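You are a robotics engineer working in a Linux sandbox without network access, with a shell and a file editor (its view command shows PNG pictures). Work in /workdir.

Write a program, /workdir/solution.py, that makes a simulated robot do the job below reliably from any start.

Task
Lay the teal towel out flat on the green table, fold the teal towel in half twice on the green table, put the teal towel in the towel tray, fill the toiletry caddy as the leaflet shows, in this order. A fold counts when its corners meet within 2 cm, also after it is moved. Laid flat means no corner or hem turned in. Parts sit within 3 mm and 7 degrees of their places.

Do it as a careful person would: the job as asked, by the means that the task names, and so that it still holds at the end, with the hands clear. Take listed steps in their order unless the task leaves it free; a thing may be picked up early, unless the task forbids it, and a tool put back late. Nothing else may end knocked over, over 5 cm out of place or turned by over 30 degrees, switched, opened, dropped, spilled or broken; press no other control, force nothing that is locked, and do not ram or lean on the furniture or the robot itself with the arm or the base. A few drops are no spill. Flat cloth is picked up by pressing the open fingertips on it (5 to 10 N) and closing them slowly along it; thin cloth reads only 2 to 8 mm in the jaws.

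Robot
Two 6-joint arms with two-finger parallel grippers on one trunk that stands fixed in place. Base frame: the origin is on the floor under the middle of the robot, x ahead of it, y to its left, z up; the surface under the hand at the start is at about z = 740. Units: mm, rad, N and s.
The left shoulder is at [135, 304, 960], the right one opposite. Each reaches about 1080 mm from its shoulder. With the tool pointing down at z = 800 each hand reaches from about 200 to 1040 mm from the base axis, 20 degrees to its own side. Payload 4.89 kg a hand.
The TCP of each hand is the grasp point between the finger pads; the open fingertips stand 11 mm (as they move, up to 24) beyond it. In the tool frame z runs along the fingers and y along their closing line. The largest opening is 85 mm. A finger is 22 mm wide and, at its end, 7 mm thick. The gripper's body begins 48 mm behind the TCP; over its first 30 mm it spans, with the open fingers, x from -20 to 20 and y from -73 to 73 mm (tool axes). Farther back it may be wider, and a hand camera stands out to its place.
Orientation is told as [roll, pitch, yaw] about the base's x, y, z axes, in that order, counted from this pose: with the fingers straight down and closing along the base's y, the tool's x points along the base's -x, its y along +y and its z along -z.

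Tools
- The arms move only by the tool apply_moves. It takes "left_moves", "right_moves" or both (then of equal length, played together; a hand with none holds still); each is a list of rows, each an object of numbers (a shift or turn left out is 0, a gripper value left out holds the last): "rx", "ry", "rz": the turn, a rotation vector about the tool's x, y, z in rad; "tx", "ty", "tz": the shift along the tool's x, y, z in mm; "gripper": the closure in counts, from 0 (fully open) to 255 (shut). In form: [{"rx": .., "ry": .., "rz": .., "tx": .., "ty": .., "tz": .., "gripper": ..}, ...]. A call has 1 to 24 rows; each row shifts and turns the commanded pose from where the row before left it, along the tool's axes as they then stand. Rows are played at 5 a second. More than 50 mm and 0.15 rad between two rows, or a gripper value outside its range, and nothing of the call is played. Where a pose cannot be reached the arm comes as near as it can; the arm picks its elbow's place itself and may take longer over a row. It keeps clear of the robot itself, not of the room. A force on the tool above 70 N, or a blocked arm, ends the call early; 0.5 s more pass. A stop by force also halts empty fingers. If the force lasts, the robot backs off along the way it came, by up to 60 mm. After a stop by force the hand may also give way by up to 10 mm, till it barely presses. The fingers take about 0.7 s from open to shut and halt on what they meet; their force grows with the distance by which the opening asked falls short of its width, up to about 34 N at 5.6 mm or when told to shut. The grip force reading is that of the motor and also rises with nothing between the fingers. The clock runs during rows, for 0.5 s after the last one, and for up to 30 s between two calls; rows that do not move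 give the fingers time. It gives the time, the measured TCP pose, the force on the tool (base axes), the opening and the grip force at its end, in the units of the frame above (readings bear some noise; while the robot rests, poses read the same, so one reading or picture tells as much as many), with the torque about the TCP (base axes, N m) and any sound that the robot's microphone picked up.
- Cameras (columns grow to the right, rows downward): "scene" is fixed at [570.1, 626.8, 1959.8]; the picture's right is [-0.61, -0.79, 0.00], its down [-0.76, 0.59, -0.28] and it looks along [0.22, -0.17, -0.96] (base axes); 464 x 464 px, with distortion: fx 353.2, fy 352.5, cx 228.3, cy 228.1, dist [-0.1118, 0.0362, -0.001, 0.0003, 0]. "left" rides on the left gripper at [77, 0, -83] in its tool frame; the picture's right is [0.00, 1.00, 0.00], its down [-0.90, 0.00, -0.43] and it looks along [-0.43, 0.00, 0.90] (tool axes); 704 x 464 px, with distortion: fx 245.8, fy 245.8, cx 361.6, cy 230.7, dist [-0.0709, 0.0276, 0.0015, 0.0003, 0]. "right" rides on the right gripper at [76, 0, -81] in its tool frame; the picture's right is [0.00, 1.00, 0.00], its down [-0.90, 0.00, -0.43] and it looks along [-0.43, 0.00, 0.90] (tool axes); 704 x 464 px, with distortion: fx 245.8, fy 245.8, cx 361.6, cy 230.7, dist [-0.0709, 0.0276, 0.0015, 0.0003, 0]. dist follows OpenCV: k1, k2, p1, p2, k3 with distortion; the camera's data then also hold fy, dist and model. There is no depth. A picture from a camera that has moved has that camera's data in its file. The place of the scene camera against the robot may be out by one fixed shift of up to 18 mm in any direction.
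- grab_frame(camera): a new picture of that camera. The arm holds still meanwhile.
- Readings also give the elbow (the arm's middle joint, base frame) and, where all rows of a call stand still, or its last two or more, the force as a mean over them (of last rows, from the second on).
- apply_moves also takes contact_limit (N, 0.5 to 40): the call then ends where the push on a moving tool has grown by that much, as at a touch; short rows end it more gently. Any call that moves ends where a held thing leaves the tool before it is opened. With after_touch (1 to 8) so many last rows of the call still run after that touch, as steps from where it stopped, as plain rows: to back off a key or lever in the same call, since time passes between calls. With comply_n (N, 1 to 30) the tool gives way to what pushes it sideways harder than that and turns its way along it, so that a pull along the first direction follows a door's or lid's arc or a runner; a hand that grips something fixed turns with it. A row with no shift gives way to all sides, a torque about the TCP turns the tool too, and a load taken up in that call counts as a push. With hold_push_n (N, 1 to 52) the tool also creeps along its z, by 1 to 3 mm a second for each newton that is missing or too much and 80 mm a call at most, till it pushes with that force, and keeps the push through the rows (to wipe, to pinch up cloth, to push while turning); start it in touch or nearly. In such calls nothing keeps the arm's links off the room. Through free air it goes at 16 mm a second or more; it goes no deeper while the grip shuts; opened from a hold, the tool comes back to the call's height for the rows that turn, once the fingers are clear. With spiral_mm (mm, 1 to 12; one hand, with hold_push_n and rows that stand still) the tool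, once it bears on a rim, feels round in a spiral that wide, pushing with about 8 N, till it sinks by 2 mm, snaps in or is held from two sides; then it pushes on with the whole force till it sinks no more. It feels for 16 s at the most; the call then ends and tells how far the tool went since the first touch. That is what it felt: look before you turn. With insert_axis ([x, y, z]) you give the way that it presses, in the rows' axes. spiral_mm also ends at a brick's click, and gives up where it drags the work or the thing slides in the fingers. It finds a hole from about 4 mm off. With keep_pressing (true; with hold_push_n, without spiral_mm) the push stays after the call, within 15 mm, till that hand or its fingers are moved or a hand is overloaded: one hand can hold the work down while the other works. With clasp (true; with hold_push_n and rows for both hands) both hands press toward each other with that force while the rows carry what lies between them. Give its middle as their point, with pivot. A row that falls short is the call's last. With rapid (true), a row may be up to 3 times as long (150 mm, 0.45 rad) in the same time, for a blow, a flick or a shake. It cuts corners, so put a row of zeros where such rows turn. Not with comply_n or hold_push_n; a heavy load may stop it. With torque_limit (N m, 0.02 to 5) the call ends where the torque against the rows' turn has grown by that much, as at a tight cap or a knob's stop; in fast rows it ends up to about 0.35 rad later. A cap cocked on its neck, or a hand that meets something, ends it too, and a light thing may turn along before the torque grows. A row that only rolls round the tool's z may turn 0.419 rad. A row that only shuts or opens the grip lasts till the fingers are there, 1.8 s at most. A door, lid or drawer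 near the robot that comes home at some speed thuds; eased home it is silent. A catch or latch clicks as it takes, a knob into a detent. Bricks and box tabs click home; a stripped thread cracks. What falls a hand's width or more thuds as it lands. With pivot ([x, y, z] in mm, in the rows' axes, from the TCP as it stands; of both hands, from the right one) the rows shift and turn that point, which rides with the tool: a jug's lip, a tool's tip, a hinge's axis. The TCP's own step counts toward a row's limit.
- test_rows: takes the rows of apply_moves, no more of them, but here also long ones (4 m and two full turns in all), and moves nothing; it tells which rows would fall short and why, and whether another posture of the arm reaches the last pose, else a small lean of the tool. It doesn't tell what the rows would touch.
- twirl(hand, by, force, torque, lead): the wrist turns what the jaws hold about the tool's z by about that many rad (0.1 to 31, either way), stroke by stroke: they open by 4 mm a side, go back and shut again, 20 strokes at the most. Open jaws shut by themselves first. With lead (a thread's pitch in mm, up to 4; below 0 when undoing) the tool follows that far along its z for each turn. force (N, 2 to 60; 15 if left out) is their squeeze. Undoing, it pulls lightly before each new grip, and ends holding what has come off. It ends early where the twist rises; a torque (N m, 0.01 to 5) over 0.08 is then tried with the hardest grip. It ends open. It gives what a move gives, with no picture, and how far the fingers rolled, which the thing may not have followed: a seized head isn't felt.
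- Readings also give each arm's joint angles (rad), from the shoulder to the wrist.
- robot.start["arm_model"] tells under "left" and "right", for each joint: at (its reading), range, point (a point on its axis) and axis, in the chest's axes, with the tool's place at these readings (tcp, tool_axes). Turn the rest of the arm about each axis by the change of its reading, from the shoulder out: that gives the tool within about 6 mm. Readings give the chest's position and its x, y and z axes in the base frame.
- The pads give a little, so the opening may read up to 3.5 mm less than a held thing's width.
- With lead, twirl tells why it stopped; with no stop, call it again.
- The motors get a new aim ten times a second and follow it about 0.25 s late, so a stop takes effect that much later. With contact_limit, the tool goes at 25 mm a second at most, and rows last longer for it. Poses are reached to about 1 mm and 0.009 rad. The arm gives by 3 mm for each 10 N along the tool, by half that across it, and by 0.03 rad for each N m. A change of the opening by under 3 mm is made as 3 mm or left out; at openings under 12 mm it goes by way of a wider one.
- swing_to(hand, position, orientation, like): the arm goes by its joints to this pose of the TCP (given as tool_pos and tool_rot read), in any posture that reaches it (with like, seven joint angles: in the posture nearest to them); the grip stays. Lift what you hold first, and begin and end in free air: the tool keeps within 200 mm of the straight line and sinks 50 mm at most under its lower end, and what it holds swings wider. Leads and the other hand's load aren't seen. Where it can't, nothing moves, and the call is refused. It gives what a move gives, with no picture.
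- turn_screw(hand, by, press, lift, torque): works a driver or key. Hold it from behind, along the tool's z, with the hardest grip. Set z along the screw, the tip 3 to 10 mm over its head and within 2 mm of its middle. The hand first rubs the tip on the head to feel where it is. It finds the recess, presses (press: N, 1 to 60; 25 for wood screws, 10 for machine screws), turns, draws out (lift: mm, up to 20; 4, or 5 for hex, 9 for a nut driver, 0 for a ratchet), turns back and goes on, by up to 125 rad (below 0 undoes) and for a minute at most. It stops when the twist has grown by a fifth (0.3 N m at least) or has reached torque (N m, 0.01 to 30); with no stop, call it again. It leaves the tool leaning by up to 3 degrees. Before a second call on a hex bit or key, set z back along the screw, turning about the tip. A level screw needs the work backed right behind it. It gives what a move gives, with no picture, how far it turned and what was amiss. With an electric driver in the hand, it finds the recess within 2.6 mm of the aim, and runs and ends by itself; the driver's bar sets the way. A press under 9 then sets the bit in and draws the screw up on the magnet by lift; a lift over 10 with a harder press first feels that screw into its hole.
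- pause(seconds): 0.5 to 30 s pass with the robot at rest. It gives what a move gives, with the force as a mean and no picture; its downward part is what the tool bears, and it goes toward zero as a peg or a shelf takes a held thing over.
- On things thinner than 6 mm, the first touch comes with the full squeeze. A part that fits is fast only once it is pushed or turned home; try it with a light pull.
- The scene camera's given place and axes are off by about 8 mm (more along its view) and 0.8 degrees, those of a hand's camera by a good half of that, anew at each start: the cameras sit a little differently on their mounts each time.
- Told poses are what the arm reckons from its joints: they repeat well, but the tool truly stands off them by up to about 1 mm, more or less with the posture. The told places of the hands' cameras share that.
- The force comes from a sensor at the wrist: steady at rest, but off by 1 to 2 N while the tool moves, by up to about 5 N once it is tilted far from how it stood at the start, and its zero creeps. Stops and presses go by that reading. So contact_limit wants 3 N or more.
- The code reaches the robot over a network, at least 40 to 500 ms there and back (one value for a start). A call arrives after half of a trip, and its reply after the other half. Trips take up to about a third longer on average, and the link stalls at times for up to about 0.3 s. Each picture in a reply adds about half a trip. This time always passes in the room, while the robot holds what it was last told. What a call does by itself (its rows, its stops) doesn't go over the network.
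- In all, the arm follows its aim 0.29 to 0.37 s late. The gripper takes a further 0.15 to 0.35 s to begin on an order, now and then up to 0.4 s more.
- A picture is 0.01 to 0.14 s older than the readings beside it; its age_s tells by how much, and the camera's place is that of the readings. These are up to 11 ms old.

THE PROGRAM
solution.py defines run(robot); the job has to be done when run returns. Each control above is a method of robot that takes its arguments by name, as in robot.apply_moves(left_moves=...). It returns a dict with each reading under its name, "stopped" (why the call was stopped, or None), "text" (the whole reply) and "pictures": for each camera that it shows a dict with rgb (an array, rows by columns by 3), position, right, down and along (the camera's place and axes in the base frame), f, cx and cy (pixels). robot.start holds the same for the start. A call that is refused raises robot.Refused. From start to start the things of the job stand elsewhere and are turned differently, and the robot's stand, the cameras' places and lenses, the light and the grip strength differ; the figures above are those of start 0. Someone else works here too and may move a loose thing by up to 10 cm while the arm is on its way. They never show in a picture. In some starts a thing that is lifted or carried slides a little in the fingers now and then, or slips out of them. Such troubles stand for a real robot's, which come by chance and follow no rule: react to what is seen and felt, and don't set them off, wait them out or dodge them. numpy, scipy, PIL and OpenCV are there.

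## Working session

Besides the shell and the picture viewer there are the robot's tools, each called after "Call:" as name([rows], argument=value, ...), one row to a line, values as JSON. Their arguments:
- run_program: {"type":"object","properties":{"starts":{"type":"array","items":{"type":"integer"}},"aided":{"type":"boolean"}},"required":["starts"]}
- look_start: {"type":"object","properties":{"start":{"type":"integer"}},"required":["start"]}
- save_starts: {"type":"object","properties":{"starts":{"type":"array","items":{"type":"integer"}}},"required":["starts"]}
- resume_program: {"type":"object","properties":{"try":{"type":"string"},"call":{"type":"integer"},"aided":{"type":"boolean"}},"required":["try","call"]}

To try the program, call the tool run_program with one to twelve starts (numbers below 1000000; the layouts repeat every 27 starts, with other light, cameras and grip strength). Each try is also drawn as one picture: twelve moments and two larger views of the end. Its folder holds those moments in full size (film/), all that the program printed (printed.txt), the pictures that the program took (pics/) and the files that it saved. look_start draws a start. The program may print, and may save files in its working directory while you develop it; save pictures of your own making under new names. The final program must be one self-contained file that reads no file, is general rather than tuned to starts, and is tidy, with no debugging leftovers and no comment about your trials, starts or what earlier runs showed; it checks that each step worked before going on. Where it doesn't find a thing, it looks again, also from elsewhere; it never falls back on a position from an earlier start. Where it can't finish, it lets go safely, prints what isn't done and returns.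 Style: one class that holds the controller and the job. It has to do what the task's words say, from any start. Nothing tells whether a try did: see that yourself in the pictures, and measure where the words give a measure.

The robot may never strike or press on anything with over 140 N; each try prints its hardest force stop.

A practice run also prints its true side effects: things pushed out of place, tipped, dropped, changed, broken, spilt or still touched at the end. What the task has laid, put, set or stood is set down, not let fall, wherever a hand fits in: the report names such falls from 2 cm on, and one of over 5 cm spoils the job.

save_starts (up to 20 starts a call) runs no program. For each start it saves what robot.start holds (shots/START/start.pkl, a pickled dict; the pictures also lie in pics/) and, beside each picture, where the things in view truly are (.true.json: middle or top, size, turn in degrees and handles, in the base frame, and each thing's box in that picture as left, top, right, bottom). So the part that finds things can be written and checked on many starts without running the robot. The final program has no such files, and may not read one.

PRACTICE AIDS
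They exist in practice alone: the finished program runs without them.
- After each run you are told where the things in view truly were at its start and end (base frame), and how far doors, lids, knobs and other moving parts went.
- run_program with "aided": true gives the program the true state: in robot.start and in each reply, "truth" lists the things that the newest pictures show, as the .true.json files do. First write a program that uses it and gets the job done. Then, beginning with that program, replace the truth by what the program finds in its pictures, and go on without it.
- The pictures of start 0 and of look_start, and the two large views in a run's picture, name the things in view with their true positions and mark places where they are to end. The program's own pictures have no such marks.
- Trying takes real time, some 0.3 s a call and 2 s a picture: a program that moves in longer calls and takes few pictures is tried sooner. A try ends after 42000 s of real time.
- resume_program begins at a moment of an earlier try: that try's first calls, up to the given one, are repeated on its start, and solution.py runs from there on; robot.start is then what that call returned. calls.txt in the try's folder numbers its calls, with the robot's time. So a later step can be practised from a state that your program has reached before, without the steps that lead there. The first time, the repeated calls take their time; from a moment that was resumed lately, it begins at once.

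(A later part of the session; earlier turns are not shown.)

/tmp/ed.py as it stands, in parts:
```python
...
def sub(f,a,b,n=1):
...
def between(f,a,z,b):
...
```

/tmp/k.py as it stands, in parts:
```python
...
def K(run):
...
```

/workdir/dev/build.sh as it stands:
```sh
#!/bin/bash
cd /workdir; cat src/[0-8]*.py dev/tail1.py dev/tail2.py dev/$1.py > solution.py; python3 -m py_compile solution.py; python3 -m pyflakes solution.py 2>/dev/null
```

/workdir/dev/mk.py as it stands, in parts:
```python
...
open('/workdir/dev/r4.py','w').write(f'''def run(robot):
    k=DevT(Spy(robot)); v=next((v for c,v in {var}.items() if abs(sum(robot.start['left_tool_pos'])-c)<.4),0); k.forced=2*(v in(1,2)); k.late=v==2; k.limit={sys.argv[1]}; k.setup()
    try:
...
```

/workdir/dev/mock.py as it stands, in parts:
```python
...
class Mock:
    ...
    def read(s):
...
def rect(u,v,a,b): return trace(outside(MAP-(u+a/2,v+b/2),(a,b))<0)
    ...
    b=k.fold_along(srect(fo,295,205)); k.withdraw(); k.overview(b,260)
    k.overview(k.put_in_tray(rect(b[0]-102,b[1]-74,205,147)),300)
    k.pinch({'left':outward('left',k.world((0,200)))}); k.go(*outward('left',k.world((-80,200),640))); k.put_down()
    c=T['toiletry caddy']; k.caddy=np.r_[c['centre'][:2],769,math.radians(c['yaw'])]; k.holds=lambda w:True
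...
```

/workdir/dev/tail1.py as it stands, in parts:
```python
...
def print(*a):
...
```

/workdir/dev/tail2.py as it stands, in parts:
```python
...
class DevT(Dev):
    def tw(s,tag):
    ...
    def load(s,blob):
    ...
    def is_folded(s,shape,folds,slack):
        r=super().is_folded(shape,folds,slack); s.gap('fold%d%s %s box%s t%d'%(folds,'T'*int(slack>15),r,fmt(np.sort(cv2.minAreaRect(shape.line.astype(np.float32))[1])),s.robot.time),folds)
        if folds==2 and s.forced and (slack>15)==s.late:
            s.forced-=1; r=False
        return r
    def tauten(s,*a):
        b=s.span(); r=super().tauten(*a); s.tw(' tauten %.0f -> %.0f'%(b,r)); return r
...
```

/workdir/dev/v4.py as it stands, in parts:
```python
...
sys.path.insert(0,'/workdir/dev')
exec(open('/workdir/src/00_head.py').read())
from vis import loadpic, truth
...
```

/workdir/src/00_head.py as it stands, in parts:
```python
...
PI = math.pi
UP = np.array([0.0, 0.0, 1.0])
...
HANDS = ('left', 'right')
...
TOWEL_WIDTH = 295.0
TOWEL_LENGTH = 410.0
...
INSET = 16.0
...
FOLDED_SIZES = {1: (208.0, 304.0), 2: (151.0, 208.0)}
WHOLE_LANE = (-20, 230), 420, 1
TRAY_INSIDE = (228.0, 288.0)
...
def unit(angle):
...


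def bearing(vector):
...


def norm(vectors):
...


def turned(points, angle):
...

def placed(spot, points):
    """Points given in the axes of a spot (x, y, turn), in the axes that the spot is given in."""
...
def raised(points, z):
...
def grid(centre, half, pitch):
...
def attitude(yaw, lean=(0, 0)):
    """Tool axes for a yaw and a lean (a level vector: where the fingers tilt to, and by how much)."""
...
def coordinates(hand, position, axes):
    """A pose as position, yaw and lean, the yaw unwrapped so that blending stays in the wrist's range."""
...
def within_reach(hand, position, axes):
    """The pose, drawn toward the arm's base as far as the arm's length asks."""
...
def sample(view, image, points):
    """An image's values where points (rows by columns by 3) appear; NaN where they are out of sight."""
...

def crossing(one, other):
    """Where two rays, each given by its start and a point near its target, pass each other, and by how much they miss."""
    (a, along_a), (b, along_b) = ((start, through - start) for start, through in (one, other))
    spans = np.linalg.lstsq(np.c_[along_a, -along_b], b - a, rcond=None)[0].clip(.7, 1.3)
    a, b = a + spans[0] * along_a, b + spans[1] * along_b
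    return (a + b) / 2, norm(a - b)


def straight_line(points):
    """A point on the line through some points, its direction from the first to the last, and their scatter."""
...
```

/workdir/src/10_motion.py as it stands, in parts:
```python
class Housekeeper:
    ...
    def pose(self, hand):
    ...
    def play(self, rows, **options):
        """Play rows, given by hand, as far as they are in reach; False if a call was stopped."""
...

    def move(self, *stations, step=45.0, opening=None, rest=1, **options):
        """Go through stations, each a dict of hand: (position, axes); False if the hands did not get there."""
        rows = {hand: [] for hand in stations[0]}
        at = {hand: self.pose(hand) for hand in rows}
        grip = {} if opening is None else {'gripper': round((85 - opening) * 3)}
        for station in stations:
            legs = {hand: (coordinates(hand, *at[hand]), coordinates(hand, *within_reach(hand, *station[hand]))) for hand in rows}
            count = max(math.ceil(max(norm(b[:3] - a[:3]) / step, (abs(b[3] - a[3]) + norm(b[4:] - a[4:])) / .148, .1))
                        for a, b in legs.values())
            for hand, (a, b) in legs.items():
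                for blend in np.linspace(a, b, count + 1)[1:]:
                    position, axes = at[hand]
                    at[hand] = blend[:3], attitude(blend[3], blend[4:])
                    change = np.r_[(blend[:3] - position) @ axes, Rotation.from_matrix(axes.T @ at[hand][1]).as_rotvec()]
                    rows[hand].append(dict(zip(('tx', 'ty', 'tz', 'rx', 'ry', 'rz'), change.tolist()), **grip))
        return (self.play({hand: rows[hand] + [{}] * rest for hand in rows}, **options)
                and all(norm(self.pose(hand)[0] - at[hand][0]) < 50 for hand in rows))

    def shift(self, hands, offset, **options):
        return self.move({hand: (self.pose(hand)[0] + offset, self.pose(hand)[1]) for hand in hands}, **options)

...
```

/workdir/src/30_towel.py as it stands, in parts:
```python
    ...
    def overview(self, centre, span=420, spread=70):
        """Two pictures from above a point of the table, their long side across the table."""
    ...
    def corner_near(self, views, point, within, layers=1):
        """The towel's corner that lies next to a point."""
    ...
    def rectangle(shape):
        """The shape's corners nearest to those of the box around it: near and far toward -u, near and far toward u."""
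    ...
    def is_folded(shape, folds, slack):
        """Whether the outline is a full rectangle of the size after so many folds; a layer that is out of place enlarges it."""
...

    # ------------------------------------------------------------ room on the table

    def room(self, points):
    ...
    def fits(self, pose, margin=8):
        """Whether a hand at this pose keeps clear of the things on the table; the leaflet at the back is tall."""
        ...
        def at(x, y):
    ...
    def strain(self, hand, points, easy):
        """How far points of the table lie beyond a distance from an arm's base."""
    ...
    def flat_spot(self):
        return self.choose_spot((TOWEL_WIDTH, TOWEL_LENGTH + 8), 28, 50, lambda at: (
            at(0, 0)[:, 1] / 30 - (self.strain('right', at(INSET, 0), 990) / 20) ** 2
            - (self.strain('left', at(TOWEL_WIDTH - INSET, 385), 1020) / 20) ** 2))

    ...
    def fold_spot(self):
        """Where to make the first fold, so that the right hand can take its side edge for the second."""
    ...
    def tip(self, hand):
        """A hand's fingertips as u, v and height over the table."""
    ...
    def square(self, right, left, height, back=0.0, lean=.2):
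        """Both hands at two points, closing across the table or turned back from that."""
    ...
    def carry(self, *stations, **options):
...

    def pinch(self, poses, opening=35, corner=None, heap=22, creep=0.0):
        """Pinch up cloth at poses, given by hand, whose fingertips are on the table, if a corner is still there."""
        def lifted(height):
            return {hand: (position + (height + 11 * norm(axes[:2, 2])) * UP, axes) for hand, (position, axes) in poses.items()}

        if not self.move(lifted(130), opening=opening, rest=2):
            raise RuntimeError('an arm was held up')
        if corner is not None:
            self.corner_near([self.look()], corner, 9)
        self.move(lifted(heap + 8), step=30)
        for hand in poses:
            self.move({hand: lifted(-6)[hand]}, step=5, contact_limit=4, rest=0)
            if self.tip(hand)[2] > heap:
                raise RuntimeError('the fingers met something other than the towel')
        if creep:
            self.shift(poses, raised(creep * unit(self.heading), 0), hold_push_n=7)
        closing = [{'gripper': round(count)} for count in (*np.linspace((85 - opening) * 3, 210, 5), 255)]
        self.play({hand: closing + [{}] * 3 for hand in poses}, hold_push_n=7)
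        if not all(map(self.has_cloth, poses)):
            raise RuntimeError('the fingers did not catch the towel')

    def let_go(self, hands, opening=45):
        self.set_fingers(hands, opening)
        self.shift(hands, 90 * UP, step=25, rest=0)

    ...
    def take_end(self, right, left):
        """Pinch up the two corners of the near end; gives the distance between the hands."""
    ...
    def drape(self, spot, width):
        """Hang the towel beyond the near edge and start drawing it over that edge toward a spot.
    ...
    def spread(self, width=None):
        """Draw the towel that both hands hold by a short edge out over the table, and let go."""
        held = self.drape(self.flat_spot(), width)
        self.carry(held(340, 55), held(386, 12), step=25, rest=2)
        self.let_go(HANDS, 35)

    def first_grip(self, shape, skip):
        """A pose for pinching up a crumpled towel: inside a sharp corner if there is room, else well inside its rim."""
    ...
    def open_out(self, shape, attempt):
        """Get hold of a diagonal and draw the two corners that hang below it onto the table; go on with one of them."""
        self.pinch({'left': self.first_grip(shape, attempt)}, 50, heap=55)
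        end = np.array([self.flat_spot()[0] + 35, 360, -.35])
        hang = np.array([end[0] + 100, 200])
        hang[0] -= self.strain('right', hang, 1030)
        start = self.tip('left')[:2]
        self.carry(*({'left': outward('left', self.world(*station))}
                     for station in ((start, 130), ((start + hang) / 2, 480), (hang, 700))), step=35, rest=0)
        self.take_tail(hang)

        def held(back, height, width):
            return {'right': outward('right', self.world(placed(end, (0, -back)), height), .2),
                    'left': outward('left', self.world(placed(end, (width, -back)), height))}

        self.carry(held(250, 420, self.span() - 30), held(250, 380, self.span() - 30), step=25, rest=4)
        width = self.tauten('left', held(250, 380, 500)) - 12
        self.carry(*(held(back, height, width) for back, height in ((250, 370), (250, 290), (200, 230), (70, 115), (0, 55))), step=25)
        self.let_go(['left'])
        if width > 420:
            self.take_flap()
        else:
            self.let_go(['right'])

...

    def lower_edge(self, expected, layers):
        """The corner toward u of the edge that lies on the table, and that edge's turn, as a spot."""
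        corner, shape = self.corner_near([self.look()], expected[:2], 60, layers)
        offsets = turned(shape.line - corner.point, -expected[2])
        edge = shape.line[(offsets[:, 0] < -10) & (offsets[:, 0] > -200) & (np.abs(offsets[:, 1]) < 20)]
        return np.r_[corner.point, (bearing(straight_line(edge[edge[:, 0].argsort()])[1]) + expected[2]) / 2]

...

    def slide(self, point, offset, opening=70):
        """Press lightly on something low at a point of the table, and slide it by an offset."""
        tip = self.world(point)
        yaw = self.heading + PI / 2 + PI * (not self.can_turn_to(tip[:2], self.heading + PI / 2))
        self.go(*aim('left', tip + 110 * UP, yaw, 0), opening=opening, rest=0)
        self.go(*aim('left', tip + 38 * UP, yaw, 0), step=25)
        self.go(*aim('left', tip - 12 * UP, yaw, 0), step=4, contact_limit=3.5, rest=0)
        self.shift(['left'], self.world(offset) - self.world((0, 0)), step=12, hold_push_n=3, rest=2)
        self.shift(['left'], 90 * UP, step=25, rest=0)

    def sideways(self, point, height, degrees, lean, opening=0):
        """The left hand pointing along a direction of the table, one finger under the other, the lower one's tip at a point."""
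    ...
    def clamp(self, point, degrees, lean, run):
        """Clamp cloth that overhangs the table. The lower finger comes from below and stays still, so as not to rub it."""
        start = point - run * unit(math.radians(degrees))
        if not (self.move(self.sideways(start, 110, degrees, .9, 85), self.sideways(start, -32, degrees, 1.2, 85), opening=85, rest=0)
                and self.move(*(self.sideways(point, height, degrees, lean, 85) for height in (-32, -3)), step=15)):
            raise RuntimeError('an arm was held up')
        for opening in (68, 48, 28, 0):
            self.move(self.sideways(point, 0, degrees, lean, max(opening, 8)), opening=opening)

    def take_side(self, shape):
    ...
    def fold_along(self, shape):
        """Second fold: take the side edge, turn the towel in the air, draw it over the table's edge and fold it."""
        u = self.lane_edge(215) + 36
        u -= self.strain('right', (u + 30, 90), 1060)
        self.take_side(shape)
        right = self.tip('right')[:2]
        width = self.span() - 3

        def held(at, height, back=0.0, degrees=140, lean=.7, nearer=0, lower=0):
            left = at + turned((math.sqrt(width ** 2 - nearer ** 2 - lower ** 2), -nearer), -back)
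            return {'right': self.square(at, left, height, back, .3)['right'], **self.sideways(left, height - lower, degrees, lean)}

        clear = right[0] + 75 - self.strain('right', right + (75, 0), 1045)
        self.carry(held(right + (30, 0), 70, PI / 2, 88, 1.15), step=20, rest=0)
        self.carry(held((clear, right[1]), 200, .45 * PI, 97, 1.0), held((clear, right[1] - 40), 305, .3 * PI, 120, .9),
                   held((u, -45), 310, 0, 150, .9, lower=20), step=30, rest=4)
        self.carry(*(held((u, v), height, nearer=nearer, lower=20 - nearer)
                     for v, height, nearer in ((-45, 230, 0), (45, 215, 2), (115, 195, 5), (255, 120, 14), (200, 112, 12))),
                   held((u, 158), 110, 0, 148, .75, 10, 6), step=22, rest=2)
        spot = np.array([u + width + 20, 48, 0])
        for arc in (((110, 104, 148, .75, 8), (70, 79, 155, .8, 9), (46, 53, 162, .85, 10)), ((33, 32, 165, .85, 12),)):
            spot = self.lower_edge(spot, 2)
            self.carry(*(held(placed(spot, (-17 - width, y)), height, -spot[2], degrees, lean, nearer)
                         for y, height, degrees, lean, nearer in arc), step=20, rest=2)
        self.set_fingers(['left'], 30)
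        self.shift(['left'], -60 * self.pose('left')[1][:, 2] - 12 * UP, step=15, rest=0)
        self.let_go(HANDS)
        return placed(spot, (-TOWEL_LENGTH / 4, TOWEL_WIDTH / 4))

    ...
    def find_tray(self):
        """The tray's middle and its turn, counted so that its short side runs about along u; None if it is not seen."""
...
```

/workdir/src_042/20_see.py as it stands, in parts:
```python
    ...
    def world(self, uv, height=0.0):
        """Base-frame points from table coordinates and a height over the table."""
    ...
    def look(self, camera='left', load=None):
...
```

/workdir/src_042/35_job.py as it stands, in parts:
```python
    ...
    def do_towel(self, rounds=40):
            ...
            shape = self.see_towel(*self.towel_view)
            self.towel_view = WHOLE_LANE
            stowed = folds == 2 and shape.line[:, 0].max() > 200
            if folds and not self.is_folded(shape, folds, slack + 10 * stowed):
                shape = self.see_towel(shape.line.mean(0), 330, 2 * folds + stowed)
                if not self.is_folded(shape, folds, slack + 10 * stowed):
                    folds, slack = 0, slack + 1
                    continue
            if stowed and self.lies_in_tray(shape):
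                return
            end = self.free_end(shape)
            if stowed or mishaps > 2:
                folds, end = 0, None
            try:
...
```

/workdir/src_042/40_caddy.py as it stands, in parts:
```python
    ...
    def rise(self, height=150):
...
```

```bash
cd /workdir && cp -r src src_045 && cat > /tmp/e1.py <<'E'
exec(open('/tmp/ed.py').read())
f='30_towel.py'
between(f,'    def pinch(self','    def let_go','''    def pinch(self, poses, opening=35, corner=None, heap=22, creep=0.0, forces=(7,)):
        """Pinch up cloth at poses, given by hand, whose fingertips are on the table, if a corner is still there.

        The forces are tried in turn; a light one takes only the top layer.
        """
        def lifted(height):
            return {hand: (position + (height + 11 * norm(axes[:2, 2])) * UP, axes) for hand, (position, axes) in poses.items()}

        if not self.move(lifted(130), opening=opening, rest=2):
            raise RuntimeError('an arm was held up')
        if corner is not None:
            self.corner_near([self.look()], corner, 9)
        closing = [{'gripper': round(count)} for count in (*np.linspace((85 - opening) * 3, 210, 5), 255)]
        for force in forces:
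            self.move(lifted(heap + 8), step=30, opening=opening)
            for hand in poses:
                self.move({hand: lifted(-6)[hand]}, step=min(force + 1, 5), contact_limit=min(force + 1, 4), rest=0)
                if self.tip(hand)[2] > heap:
                    raise RuntimeError('the fingers met something other than the towel')
            if creep:
                self.shift(poses, raised(creep * unit(self.heading), 0), hold_push_n=force)
            self.play({hand: closing + [{}] * 3 for hand in poses}, hold_push_n=force)
            if all(map(self.has_cloth, poses)):
                return
        raise RuntimeError('the fingers did not catch the towel')

''')
sub(f,"self.first_grip(shape, attempt)}, 50, heap=55)","self.first_grip(shape, attempt)}, 45, heap=55, forces=(2, 4, 8)[min(attempt, 2):])")
sub(f,'''        start = point - run * unit(math.radians(degrees))
        if not (self.move(self.sideways(start, 110, degrees, .9, 85), self.sideways(start, -32, degrees, 1.2, 85), opening=85, rest=0)
                and self.move(*(self.sideways(point, height, degrees, lean, 85) for height in (-32, -3)), step=15)):
            raise RuntimeError('an arm was held up')
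''','''        start = point - run * unit(math.radians(degrees))
        under = [self.sideways(point - (0, short), height, degrees, lean, 85) for short, height in ((8, -32), (0, -16), (0, -3))]
        if not (self.move(self.sideways(start, 110, degrees, .9, 85), self.sideways(start, -32, degrees, 1.2, 85), opening=85)
                and self.move(*under, step=5, contact_limit=15)):
            self.shift(['left'], self.world((0, -30)) - self.world((0, 0)), step=10)
            raise RuntimeError('an arm was held up')
''')
sub(f,'''- (self.strain('right', at(INSET, 0), 990) / 20) ** 2
''','''- (self.strain('right', at(INSET, 0), 990) / 20) ** 2 - (np.maximum(at(INSET, 0)[:, 1] - 46, 0) / 8) ** 2
''')
sub(f,'''        held = self.drape(self.flat_spot(), width)
''','''        spot = self.flat_spot()
        if not width:
            spot[0] -= self.strain('right', placed(spot, (40, 386)), 1045)
        held = self.drape(spot, width)
''')
between(f,'    def lower_edge','    def slide','''    def lower_edge(self, expected, within, layers):
        """The corner toward u of the edge that lies on the table, and that edge's turn, as a spot."""
        corner, shape = self.corner_near([self.look()], expected[:2], within, layers)
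        offsets = turned(shape.line - corner.point, -expected[2])
        edge = shape.line[(offsets[:, 0] < -10) & (offsets[:, 0] > -200) & (np.abs(offsets[:, 1]) < 20)]
        return np.r_[corner.point, bearing(straight_line(edge[edge[:, 0].argsort()])[1])]

    def fold_across(self, end):
        """First fold: take the near corners, draw the towel over the table's edge and bring them back onto its far end.

        The upper layer is set a little toward u: it has the longer way round the second fold.
        """
        spot = self.fold_spot()
        width = self.take_end(*end)
        held = self.drape(spot, width)
        for more in (0, 35):
            self.carry(held(285 + more, 200), held(250 + more, 175), held(215 + more, 165), step=25, rest=2)
            edge = self.lower_edge(np.r_[placed(spot, (TOWEL_WIDTH, 0)), spot[2]], 60, 1)
            if edge[1] > 5:
                break
        edge[2] = .7 * edge[2] + .3 * spot[2] + .019
        self.carry(*(self.square(*placed(edge, [(-13 - width, y - 4), (-9, y)]), height, -edge[2])
                     for y, height in ((211, 159), (137, 149), (80, 106), (45, 64), (26, 24))), step=20, rest=2)
        self.let_go(HANDS)
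        return placed(edge, (-TOWEL_WIDTH / 2, TOWEL_LENGTH / 4))

''')
sub(f,'''        for arc in (((110, 104, 148, .75, 8), (70, 79, 155, .8, 9), (46, 53, 162, .85, 10)), ((33, 32, 165, .85, 12),)):
            spot = self.lower_edge(spot, 2)
            self.carry(*(held(placed(spot, (-17 - width, y))''','''        for within, arc in ((60, [(110, 104, 148, .75, 8), (70, 79, 155, .8, 9), (46, 53, 162, .85, 10)]), (30, [(33, 32, 165, .85, 12)])):
            spot += (self.lower_edge(spot, within, 2) - spot) * (1, 1, .5)
            self.carry(*(held(placed(spot, (-18.5 - width, y))''')
f='10_motion.py'
between(f,'    def move(self','    def shift','''    def move(self, *stations, step=45.0, opening=None, rest=1, retreat=True, **options):
        """Go through stations, each a dict of hand: (position, axes); False if the hands did not get there.

        Hands that run into something go back a little on the way that they came.
        """
        rows = {hand: [] for hand in stations[0]}
        path = {hand: [self.pose(hand)] for hand in rows}
        grip = {} if opening is None else {'gripper': round((85 - opening) * 3)}
        for station in stations:
            legs = {hand: (coordinates(hand, *path[hand][-1]), coordinates(hand, *within_reach(hand, *station[hand]))) for hand in rows}
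            count = max(math.ceil(max(norm(b[:3] - a[:3]) / step, (abs(b[3] - a[3]) + norm(b[4:] - a[4:])) / .148, .1))
                        for a, b in legs.values())
            for hand, (a, b) in legs.items():
                for blend in np.linspace(a, b, count + 1)[1:]:
                    (position, axes), following = path[hand][-1], attitude(blend[3], blend[4:])
                    change = np.r_[(blend[:3] - position) @ axes, Rotation.from_matrix(axes.T @ following).as_rotvec()]
                    rows[hand].append(dict(zip(('tx', 'ty', 'tz', 'rx', 'ry', 'rz'), change.tolist()), **grip))
                    path[hand].append((blend[:3], following))
        if self.play({hand: rows[hand] + [{}] * rest for hand in rows}, **options):
            return all(norm(self.pose(hand)[0] - path[hand][-1][0]) < 50 for hand in rows)
        if retreat and any(words in self.reading['stopped'] for words in ('passed its limit', 'something outside')):
            reached = sum(norm([pose[0] for pose in path[hand]] - self.pose(hand)[0]) for hand in rows).argmin()
            self.move({hand: path[hand][max(reached - math.ceil(60 / step), 0)] for hand in rows}, step=8, retreat=False)
        return False

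''')
E
python3 /tmp/e1.py; cat > /tmp/det.py <<'E'
def hem_ends(view, centre):
    """For an upright grid of points across a view: how much each looks like the end of a layer's hem."""
    aside = raised(unit(bearing(centre - view['position']) + PI / 2), 0)
    tint = np.nan_to_num(sample(view, view['tint'], centre + grid(0, 60, .5) @ np.array([aside, UP])))
    teal = ndimage.maximum_filter(ndimage.uniform_filter((tint[..., 0] < -.1) * 1.0, (6, 3)), (1, 7))
    along, up = (ndimage.gaussian_filter(tint[..., ::2] * (1, .6), (2, 1.5, 0), order=order) for order in ((0, 1, 0), (1, 0, 0)))
    return aside, teal * np.tanh(np.maximum(norm(along) - .5 * norm(up), 0) / .04)
def corners(k, views, C, dbg=None):
    centre = k.world(C, 10)
    cells = np.mgrid[-40:14, -14:45, 1:34].reshape(3, -1).T + np.r_[C, 0]
    points = k.world(cells[:, :2], cells[:, 2])
    votes, where = [], []
    for view in views:
        aside, ends = hem_ends(view, centre)
        ahead = np.cross(aside, UP)
        rays = points - view['position']
        hits = rays * ((centre - view['position']) @ ahead / (rays @ ahead))[:, None] + view['position'] - centre
        where.append(np.c_[hits[:, 2], hits @ aside])
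        votes.append(ndimage.map_coordinates(ends, (where[-1].T + 60) * 2, order=1))
        if dbg is not None: dbg.append(ends)
    votes, where = np.array(votes), np.array(where)
    out = []
    for _ in range(6):
        score = votes.sum(0); b = score.argmax(); out.append(np.r_[cells[b], score[b]])
        votes[norm((where - where[:, b, None]) / (3, 2.2)) < 1] = 0
    return np.array(out)
E
cat > /tmp/c2.py <<'E'
import sys,glob,json,pickle
exec(open('/tmp/k.py').read()); exec(open('/tmp/det.py').read())
np.set_printoptions(precision=1,suppress=True,linewidth=200)
run='046_start14'; k=K(run)
P=pickle.load(open(f'/workdir/runs/{run}/peeks.bin','rb'))
files=sorted(glob.glob(f'/workdir/runs/{run}/pics/*_left.png'))[-len(P):]
views=[]
for p,f in list(zip(P,files))[:6]:
    j=json.load(open(f[:-3]+'json')); rgb=cv2.GaussianBlur(cv2.imread(f)[...,::-1].astype(np.float32),(0,0),.7)
    views.append(dict(j,position=p['position'],axes=p['axes'],tint=np.log(rgb+6)@np.float32([[1,0,0],[-1,-1,1],[0,1,0]])-k.tints['left'][1]))
print(P[0]['Q']); print(corners(k,views,P[0]['C'])); print(corners(k,views[:5],P[0]['C']))
E
time python3 /tmp/c2.py
```

```text
[[ 7.5 28.7 17. ]
 [17.3 31.6 10. ]
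 [ 8.2 29.4  6. ]
 [15.8 51.4  3. ]]
[[ 7.8 30.3  7.   5.5]
 [16.8 31.3 11.   4.9]
 [ 6.8 29.3 17.   4.8]
 [14.8 51.3  3.   3.9]
 [ 9.8 33.3 14.   3.1]
 [ 4.8 50.3 17.   2.1]]
[[ 7.8 29.3  7.   4.6]
 [16.8 31.3 11.   4.3]
 [ 6.8 29.3 17.   4. ]
 [14.8 51.3  3.   2.9]
 [ 4.8 51.3 16.   2.8]
 [ 4.8 30.3  9.   1.8]]
real	0m1.626s
user	0m1.348s
sys	0m0.275s
```

```bash
cd /workdir && cat > /tmp/e1.py <<'E'
exec(open('/tmp/ed.py').read())
f='00_head.py'
sub(f,'''def crossing(one''','''def hem_ends(view, points):
    """How much each point looks like the end of a hem in a view from the side, and where it shows: up and aside."""
    centre = points.mean(0) - view['position']
    ahead = raised(unit(bearing(centre)), 0)
    plane = np.array([np.cross(UP, ahead), UP])
    tint = np.nan_to_num(sample(view, view['tint'], points.mean(0) + grid(0, 70, .5) @ plane))
    teal = ndimage.maximum_filter(ndimage.uniform_filter((tint[..., 0] < -.1) * 1.0, (6, 3)), (1, 7))
    aside, up = (norm(ndimage.gaussian_filter(tint[..., ::2] * (1, .6), (2, 1.5, 0), order)) for order in ((0, 1, 0), (1, 0, 0)))
    rays = points - view['position']
    shown = (rays * (centre @ ahead / (rays @ ahead))[:, None] - centre) @ plane[::-1].T
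    return ndimage.map_coordinates(teal * np.tanh(np.maximum(aside - up / 2, 0) / .04), (shown.T + 70) * 2, order=1), shown


def crossing(one''')
sub(f,'''WHOLE_LANE =''','''LAYER_CREEP = np.array([(0, -2), (-3, -3), (3, 3), (4, 5)])
WHOLE_LANE =''')
f='30_towel.py'
sub(f,'''    # ------------------------------------------------------------ room on the table
''','''    def look_from(self, lens, target, first):
        """A picture from a low place, given as u, v and height, with the fingers above the camera."""
        sight = np.subtract(target, lens)
        toward = self.heading - np.clip(bearing(sight), .8, 2.3)
        axes = attitude(toward, (1.35 + .65 * math.atan2(sight[2], norm(sight[:2]))) * unit(toward))
        position = self.world(lens[:2], lens[2]) - axes @ (77, 0, -83)
        self.move(*[{'left': (position + 110 * UP, axes)}] * first, {'left': (position, axes)}, step=30, opening=85, rest=2)
        return self.look()

    def loose_corners(self, shape):
        """The four corners of the twice folded towel, from the lowest up: where hems end in most views from the side."""
        corner = self.rectangle(shape)[2].point
        lenses = [np.r_[corner - max(80, (corner[1] + 35) / math.sin(way)) * unit(way), 9] for way in np.linspace(.52, 2.62, 7)]
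        lenses += [np.r_[corner - 100 * unit(way), 40] for way in (2.9, 2.1, 1.3)]
        views = [self.look_from(lens, np.r_[corner, 9], index in (0, 7)) for index, lens in enumerate(lenses)]
        self.rise(190)
        cells = np.mgrid[-40:14, -14:45, 1:34].reshape(3, -1).T + np.r_[corner, 0]
        votes, shown = map(np.array, zip(*(hem_ends(view, self.world(cells[:, :2], cells[:, 2])) for view in views)))
        found = []
        for _ in range(4):
            best = votes.sum(0).argmax()
            votes[norm((shown - shown[:, best, None]) / (3, 2.2)) < 1] = 0
            found.append(cells[best])
        return np.array(sorted(found, key=lambda cell: cell[2]))

    def corner_gap(self, shape):
        """The widest gap between the loose corners, as they lie and as they will lie once the towel has been carried."""
        corners = self.loose_corners(shape)[:, :2]
        return max(norm(points - points[:, None]).max() for points in (corners, corners + LAYER_CREEP))

    # ------------------------------------------------------------ room on the table
''')
f='35_job.py'
sub(f,'''            if stowed and self.lies''','''            if folds == 2 and not stowed and self.corner_gap(shape) > 14 + slack / 2.5:
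                folds, slack = 0, slack + 1
            if stowed and self.lies''')
E
python3 /tmp/e1.py; python3 - <<'E'
s=open('/workdir/dev/tail2.py').read()
s=s.replace('''        if folds==2 and s.forced and (slack>15)==s.late:
            s.forced-=1; r=False
        return r
''','''        if folds==2 and slack>15 and s.collect and s.last!=s.nput:
            s.last=s.nput; s.rec=[]; C=s.rectangle(shape)[0].point
            for i,w in enumerate((-.3,.25,.8,1.35,1.9)): s.look_from(np.r_[C-90*unit(w),80],np.r_[C,15],i==0)
            s.rise(190); s.dump('tray',C)
        if folds==2 and s.collect and slack<15: return super().is_folded(shape,folds,20)
        if folds==2 and s.forced and (slack>15)==s.late:
            s.forced-=1; r=False
        return r
    collect=False; last=0; nput=0; rec=[]
    def put_in_tray(s,*a):
        s.nput+=1; return super().put_in_tray(*a)
    def look_from(s,*a):
        v=super().look_from(*a)
        if 'rgb' in v: s.rec.append({k:v[k] for k in('position','axes','dist','cx','cy','f','fy')}|{'told':v['told'][0]})
        return v
    def dump(s,kind,C):
        import pickle
        pickle.dump(dict(kind=kind,C=C,Q=s.tw(kind),views=s.rec,tint=s.tints['left'][1]),open('peek_%d.bin'%s.robot.n,'wb'))
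    def loose_corners(s,shape):
        s.rec=[]; r=super().loose_corners(shape); s.dump('table',s.rectangle(shape)[2].point); return r
    def corner_gap(s,shape):
        r=super().corner_gap(shape); Q=s.tw('gap'); Q=Q[Q[:,2].argsort(),:2]; t=max(norm(p-p[:,None]).max() for p in (Q,Q+LAYER_CREEP))
        print('RESULT gap seen %.0f true %.0f'%(r,t)); return t-3 if s.collect else r
''')
open('/workdir/dev/tail2.py','w').write(s)
s=open('/workdir/dev/mk.py').read()
s=s.replace("k.late=v==2;","k.late=v==2; k.collect=v==2;")
open('/workdir/dev/mk.py','w').write(s)
s=open('/workdir/dev/mock.py').read()
s=s.replace("    k.overview(k.put_in_tray(","    k.corner_gap(rect(b[0]-102,b[1]-74,205,147))\n    k.overview(k.put_in_tray(")
s=s.replace("    k.pinch({'left':outward","    k.collect=True; tr=k.find_tray(); k.is_folded(rect(tr[0]-97,tr[1]-120,147,205),2,16)\n    k.pinch({'left':outward")
open('/workdir/dev/mock.py','w').write(s)
E
python3 dev/mk.py 750 0:2 2:2 4:2 5:2 7:2 9:2 10:2 11:2 14:2 16:2 21:2 22:2; bash dev/build.sh r4; timeout 550 python3 dev/mock.py 0 1 3 22 2>&1 | grep -v RESULT | tail -40
```

```text
/workdir/solution.py:338: RuntimeWarning: Mean of empty slice.
  centre = points.mean(0)
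numpy/_core/_methods.py:136: RuntimeWarning: invalid value encountered in divide
  ret = um.true_divide(
0 flat [-197.   46.    0.] fold [-191.   14.    0.]
   lane -197.0 -197.0 room 24.0 30.0
Traceback (most recent call last):
  File "/workdir/dev/mock.py", line 62, in <module>
    b=k.fold_along(srect(fo,295,205)); k.withdraw(); k.overview(b,260)
  File "/workdir/solution.py", line 1103, in fold_along
    spot += (self.lower_edge(spot, within, 2) - spot) * (1, 1, .5)
             ~~~~~~~~~~~~~~~^^^^^^^^^^^^^^^^^
  File "/workdir/solution.py", line 1645, in lower_edge
    r=super().lower_edge(*a); s.say('  lower',r*[1,1,57.3]); return r
  File "/workdir/solution.py", line 1009, in lower_edge
    return np.r_[corner.point, bearing(straight_line(edge[edge[:, 0].argsort()])[1])]
                                       ~~~~~~~~~~~~~^^^^^^^^^^^^^^^^^^^^^^^^^^^^
  File "/workdir/solution.py", line 340, in straight_line
    return centre, axes[0] * np.sign(axes[0] @ (points[-1] - points[0])), spread[1] / math.sqrt(len(points))
                   ~~~~^^^
IndexError: index 0 is out of bounds for axis 0 with size 0
```

```bash
cd /workdir && cat > /tmp/e1.py <<'E'
exec(open('/tmp/ed.py').read())
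f='30_towel.py'
sub(f,"(30, [(33, 32","(28, [(33, 32")
sub(f,'''        return np.r_[corner.point, bearing(straight''','''        if len(edge) < 10:
            raise RuntimeError("the towel's lower edge does not lie straight")
        return np.r_[corner.point, bearing(straight''')
E
python3 /tmp/e1.py; bash dev/build.sh r4; timeout 550 python3 dev/mock.py 0 1 3 22 2>&1 | grep -v RESULT | tail -40
```

```text
0 flat [-197.   46.    0.] fold [-191.   14.    0.]
   lane -197.0 -197.0 room 24.0 30.0
   time 732
1 flat [-209.   46.    0.] fold [-209.   14.    0.]
   lane -197.0 -197.0 room 12.0 12.0
   time 734
3 flat [-209.   28.    0.] fold [-206.   14.    0.]
   lane -209.0 -209.0 room 24.0 27.0
   time 729
22 flat [-170.    63.4   -6.9] fold [-188.   14.    0.]
   lane -197.0 -173.0 room 22.0 33.0
   time 736
```

```bash
cd /workdir && cat > /tmp/e1.py <<'E'
exec(open('/tmp/ed.py').read())
f='30_towel.py'
sub(f,'''- axes @ (77, 0, -83)
        self.move(*[''','''- axes @ (77, 0, -83)
        position += next((rise for rise in range(0, 110, 5) if self.fits((position + rise * UP, axes))), 110) * UP
        self.move(*[''')
E
python3 /tmp/e1.py; bash dev/build.sh r4; timeout 550 python3 dev/mock.py 21 2>&1 | tail -3
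```

```text
    return umr_minimum(a, axis, None, out, keepdims, initial, where)
ValueError: zero-size array to reduction operation minimum which has no identity
```

Call:
run_program(starts=[0,2,4,5,7,9,10,11,14,16,21,22], aided=true)

```text
start 0: the program crashed; ended at 851 s after 361 calls; force stops 0; side effects: none; picture: runs/048_start0/film.png
truly, at the start (base frame, mm): teal towel middle [816.0, 455.0, 764.0], its own corners [[929.0, 456.0, 743.0], [792.0, 402.0, 742.0], [774.0, 332.0, 749.0], [836.0, 606.0, 746.0]], 26% lying open; green table top [958.0, 315.0, 740.0], turned -135.0 degrees; towel tray inside top [1087.0, 709.0, 746.0], turned -140.0 degrees; toiletry caddy middle [656.0, 150.0, 759.0], turned -135.0 degrees; shampoo bottle middle [634.0, 284.0, 787.0], turned -135.0 degrees; conditioner bottle middle [497.0, 162.0, 787.0], turned -158.0 degrees; shower gel bottle middle [578.0, 228.0, 787.0], turned -135.0 degrees; body lotion bottle middle [460.0, 209.0, 787.0], turned -175.0 degrees; soap dish middle [585.0, 333.0, 759.0], turned -135.0 degrees; lavender soap middle [535.0, 383.0, 758.0], turned -135.0 degrees; cotton bud pot middle [533.0, 260.0, 774.0], turned -112.0 degrees; pot lid middle [456.0, 320.0, 757.0], turned -138.0 degrees; lip balm tin middle [400.0, 268.0, 760.0], turned -82.0 degrees; toiletries board middle [580.0, 226.0, 744.0], turned -135.0 degrees
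truly, at the end (base frame, mm): teal towel middle [1060.0, 732.0, 758.0], its own corners [[947.0, 752.0, 749.0], [936.0, 740.0, 756.0], [933.0, 746.0, 761.0], [941.0, 744.0, 771.0]], 26% lying open; green table top [958.0, 315.0, 740.0], turned -135.0 degrees; toiletry caddy middle [656.0, 150.0, 759.0], turned -135.0 degrees; shampoo bottle middle [634.0, 284.0, 787.0], turned -135.0 degrees; conditioner bottle middle [497.0, 162.0, 787.0], turned -157.0 degrees; shower gel bottle middle [578.0, 228.0, 787.0], turned -135.0 degrees; body lotion bottle middle [460.0, 209.0, 787.0], turned -175.0 degrees; soap dish middle [585.0, 333.0, 759.0], turned -135.0 degrees; lavender soap middle [535.0, 383.0, 758.0], turned -135.0 degrees; cotton bud pot middle [533.0, 260.0, 774.0], turned -112.0 degrees; pot lid middle [456.0, 320.0, 757.0], turned -138.0 degrees; lip balm tin middle [400.0, 268.0, 760.0], turned -82.0 degrees; towel tray middle [1087.0, 709.0, 754.0], turned -140.0 degrees; toiletries board middle [580.0, 226.0, 744.0], turned -135.0 degrees
RESULT flat t319
RESULT fold1 True box(210,306) t370 top-bottom [[1.0, -2.0], [-6.0, -4.0]]
RESULT fold2 True box(154,210) t454 max 22 (4,-18,1) (6,-21,10) (1,-21,17)
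RESULT gap seen 9 true 22
RESULT flat t609
RESULT fold1 True box(209,303) t664 top-bottom [[7.0, 3.0], [-1.0, 2.0]]
RESULT fold2 True box(155,212) t749 max 20 (2,-15,6) (5,-19,12) (-4,-13,22)
RESULT gap seen 20 true 20
RESULT lifted D138 max 25 (6,-20,7) (9,-24,12) (2,-19,12)
RESULT fold2T True box(156,209) t850 max 16 (-16,1,7) (-14,-6,12) (-10,1,22)
Traceback (most recent call last):
  File "solution.py", line 1719, in run
    k.do_towel(); print('RESULT towel done t%d'%k.robot.time)
    ~~~~~~~~~~^^
  File "solution.py", line 1180, in do_towel
    if folds and not self.is_folded(shape, folds, slack + 10 * stowed):
                     ~~~~~~~~~~~~~~^^^^^^^^^^^^^^^^^^^^^^^^^^^^^^^^^^^
  File "solution.py", line 1683, in is_folded
    for i,w in enumerate((-.3,.25,.8,1.35,1.9)): s.look_from(np.r_[C-90*unit(w),80],np.r_[C,15],i==0)
                                                 ~~~~~~~~~~~^^^^^^^^^^^^^^^^^^^^^^^^^^^^^^^^^^^^^^^^^
  File "solution.py", line 1693, in look_from
    v=super().look_from(*a)
  File "solution.py", line 669, in look_from
    position += next((rise for rise in range(0, 110, 5) if self.fits((position + rise * UP, axes))), 110) * UP
                ~~~~^^^^^^^^^^^^^^^^^^^^^^^^^^^^^^^^^^^^^^^^^^^^^^^^^^^^^^^^^^^^^^^^^^^^^^^^^^^^^^^^^^^^^
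  File "solution.py", line 669, in <genexpr>
    position += next((rise for rise in range(0, 110, 5) if self.fits((position + rise * UP, axes))), 110) * UP
                                                           ~~~~~~~~~^^^^^^^^^^^^^^^^^^^^^^^^^^^^^^
  File "solution.py", line 706, in fits
    return (self.room(points[exposed]).min() > margin
            ~~~~~~~~~~~~~~~~~~~~~~~~~~~~~~^^
ValueError: zero-size array to reduction operation minimum which has no identity

start 2: the program ran to its end; ended at 786 s after 311 calls; force stops 0; side effects: none; picture: runs/048_start2/film.png
truly, at the start (base frame, mm): teal towel middle [887.0, 243.0, 764.0], its own corners [[1000.0, 244.0, 743.0], [863.0, 190.0, 742.0], [845.0, 120.0, 749.0], [907.0, 394.0, 746.0]], 26% lying open; green table top [1029.0, 103.0, 740.0], turned -135.0 degrees; towel tray inside top [1074.0, 487.0, 746.0], turned -141.0 degrees; toiletry caddy middle [668.0, -135.0, 759.0], turned 63.0 degrees; shampoo bottle middle [705.0, 72.0, 787.0], turned -135.0 degrees; conditioner bottle middle [749.0, 25.0, 787.0], turned -22.0 degrees; shower gel bottle middle [649.0, 16.0, 787.0], turned -135.0 degrees; body lotion bottle middle [561.0, 10.0, 787.0], turned 180.0 degrees; soap dish middle [655.0, 121.0, 759.0], turned -135.0 degrees; lavender soap middle [606.0, 171.0, 758.0], turned -135.0 degrees; cotton bud pot middle [600.0, 65.0, 774.0], turned -135.0 degrees; pot lid middle [537.0, 123.0, 757.0], turned -161.0 degrees; lip balm tin middle [470.0, 59.0, 760.0], turned 90.0 degrees; toiletries board middle [651.0, 14.0, 744.0], turned -135.0 degrees
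truly, at the end (base frame, mm): teal towel middle [873.0, 207.0, 745.0], its own corners [[628.0, 233.0, 747.0], [926.0, -28.0, 767.0], [1115.0, 164.0, 752.0], [827.0, 456.0, 746.0]], 93% lying open; green table top [1029.0, 103.0, 740.0], turned -135.0 degrees; towel tray inside top [1074.0, 487.0, 746.0], turned -141.0 degrees; toiletry caddy middle [668.0, -135.0, 759.0], turned 63.0 degrees; shampoo bottle middle [705.0, 72.0, 787.0], turned -135.0 degrees; conditioner bottle middle [749.0, 25.0, 787.0], turned -22.0 degrees; shower gel bottle middle [649.0, 16.0, 787.0], turned -135.0 degrees; body lotion bottle middle [561.0, 10.0, 787.0], turned 180.0 degrees; soap dish middle [655.0, 121.0, 759.0], turned -135.0 degrees; lavender soap middle [606.0, 171.0, 758.0], turned -135.0 degrees; cotton bud pot middle [600.0, 65.0, 774.0], turned -135.0 degrees; pot lid middle [537.0, 123.0, 757.0], turned -161.0 degrees; lip balm tin middle [470.0, 59.0, 760.0], turned 90.0 degrees
RESULT flat t411
RESULT fold1 True box(210,303) t456 top-bottom [[4.0, 0.0], [0.0, -1.0]]
RESULT fold2 True box(152,209) t537 max 20 (-8,-14,2) (-9,-18,10) (-10,-14,17)
RESULT gap seen 21 true 20
FAILED time

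start 4: the program crashed; ended at 589 s after 257 calls; force stops 0; side effects: none; picture: runs/048_start4/film.png
truly, at the start (base frame, mm): teal towel middle [816.0, 455.0, 764.0], its own corners [[929.0, 456.0, 743.0], [792.0, 402.0, 742.0], [774.0, 332.0, 749.0], [836.0, 606.0, 746.0]], 26% lying open; green table top [958.0, 315.0, 740.0], turned -135.0 degrees; towel tray inside top [1087.0, 659.0, 746.0], turned -109.0 degrees; toiletry caddy middle [656.0, 150.0, 759.0], turned -135.0 degrees; shampoo bottle middle [634.0, 284.0, 787.0], turned -135.0 degrees; conditioner bottle middle [517.0, 190.0, 787.0], turned 6.0 degrees; shower gel bottle middle [572.0, 245.0, 787.0], turned 152.0 degrees; body lotion bottle middle [473.0, 221.0, 787.0], turned -135.0 degrees; soap dish middle [585.0, 333.0, 759.0], turned -135.0 degrees; lavender soap middle [535.0, 383.0, 758.0], turned -135.0 degrees; cotton bud pot middle [529.0, 277.0, 774.0], turned -135.0 degrees; pot lid middle [473.0, 320.0, 757.0], turned -89.0 degrees; lip balm tin middle [397.0, 259.0, 760.0], turned 82.0 degrees; toiletries board middle [580.0, 226.0, 744.0], turned -135.0 degrees
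truly, at the end (base frame, mm): teal towel middle [1055.0, 650.0, 758.0], its own corners [[943.0, 606.0, 768.0], [940.0, 601.0, 762.0], [941.0, 599.0, 751.0], [943.0, 612.0, 749.0]], 26% lying open; green table top [958.0, 315.0, 740.0], turned -135.0 degrees; towel tray inside top [1087.0, 659.0, 746.0], turned -109.0 degrees; toiletry caddy middle [656.0, 150.0, 759.0], turned -135.0 degrees; shampoo bottle middle [634.0, 284.0, 787.0], turned -135.0 degrees; conditioner bottle middle [517.0, 190.0, 787.0], turned 6.0 degrees; shower gel bottle middle [572.0, 245.0, 787.0], turned 152.0 degrees; body lotion bottle middle [473.0, 221.0, 787.0], turned -135.0 degrees; soap dish middle [585.0, 333.0, 759.0], turned -135.0 degrees; lavender soap middle [535.0, 383.0, 758.0], turned -135.0 degrees; cotton bud pot middle [529.0, 277.0, 774.0], turned -135.0 degrees; pot lid middle [473.0, 320.0, 757.0], turned -89.0 degrees; lip balm tin middle [397.0, 259.0, 760.0], turned 82.0 degrees; towel tray middle [1087.0, 659.0, 754.0], turned -109.0 degrees; toiletries board middle [580.0, 226.0, 744.0], turned -135.0 degrees
RESULT flat t199
Trying again: the towel slipped from the fingers.
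RESULT flat t358
RESULT fold1 True box(211,306) t408 top-bottom [[6.0, -4.0], [1.0, -2.0]]
RESULT fold2 True box(152,209) t491 max 16 (1,-12,3) (-1,-16,13) (-4,-11,18)
RESULT gap seen 15 true 16
RESULT lifted D148 max 18 (1,-14,4) (1,-18,8) (-1,-13,10)
RESULT fold2T True box(150,213) t589 max 13 (-11,8,2) (-10,6,13) (-4,4,19)
Traceback (most recent call last):
  File "solution.py", line 1719, in run
    k.do_towel(); print('RESULT towel done t%d'%k.robot.time)
    ~~~~~~~~~~^^
  File "solution.py", line 1180, in do_towel
    if folds and not self.is_folded(shape, folds, slack + 10 * stowed):
                     ~~~~~~~~~~~~~~^^^^^^^^^^^^^^^^^^^^^^^^^^^^^^^^^^^
  File "solution.py", line 1683, in is_folded
    for i,w in enumerate((-.3,.25,.8,1.35,1.9)): s.look_from(np.r_[C-90*unit(w),80],np.r_[C,15],i==0)
                                                 ~~~~~~~~~~~^^^^^^^^^^^^^^^^^^^^^^^^^^^^^^^^^^^^^^^^^
  File "solution.py", line 1693, in look_from
    v=super().look_from(*a)
  File "solution.py", line 669, in look_from
    position += next((rise for rise in range(0, 110, 5) if self.fits((position + rise * UP, axes))), 110) * UP
                ~~~~^^^^^^^^^^^^^^^^^^^^^^^^^^^^^^^^^^^^^^^^^^^^^^^^^^^^^^^^^^^^^^^^^^^^^^^^^^^^^^^^^^^^^
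  File "solution.py", line 669, in <genexpr>
    position += next((rise for rise in range(0, 110, 5) if self.fits((position + rise * UP, axes))), 110) * UP
                                                           ~~~~~~~~~^^^^^^^^^^^^^^^^^^^^^^^^^^^^^^
  File "solution.py", line 706, in fits
    return (self.room(points[exposed]).min() > margin
            ~~~~~~~~~~~~~~~~~~~~~~~~~~~~~~^^
ValueError: zero-size array to reduction operation minimum which has no identity

start 5: the program crashed; ended at 774 s after 348 calls; force stops 0; side effects: none; picture: runs/048_start5/film.png
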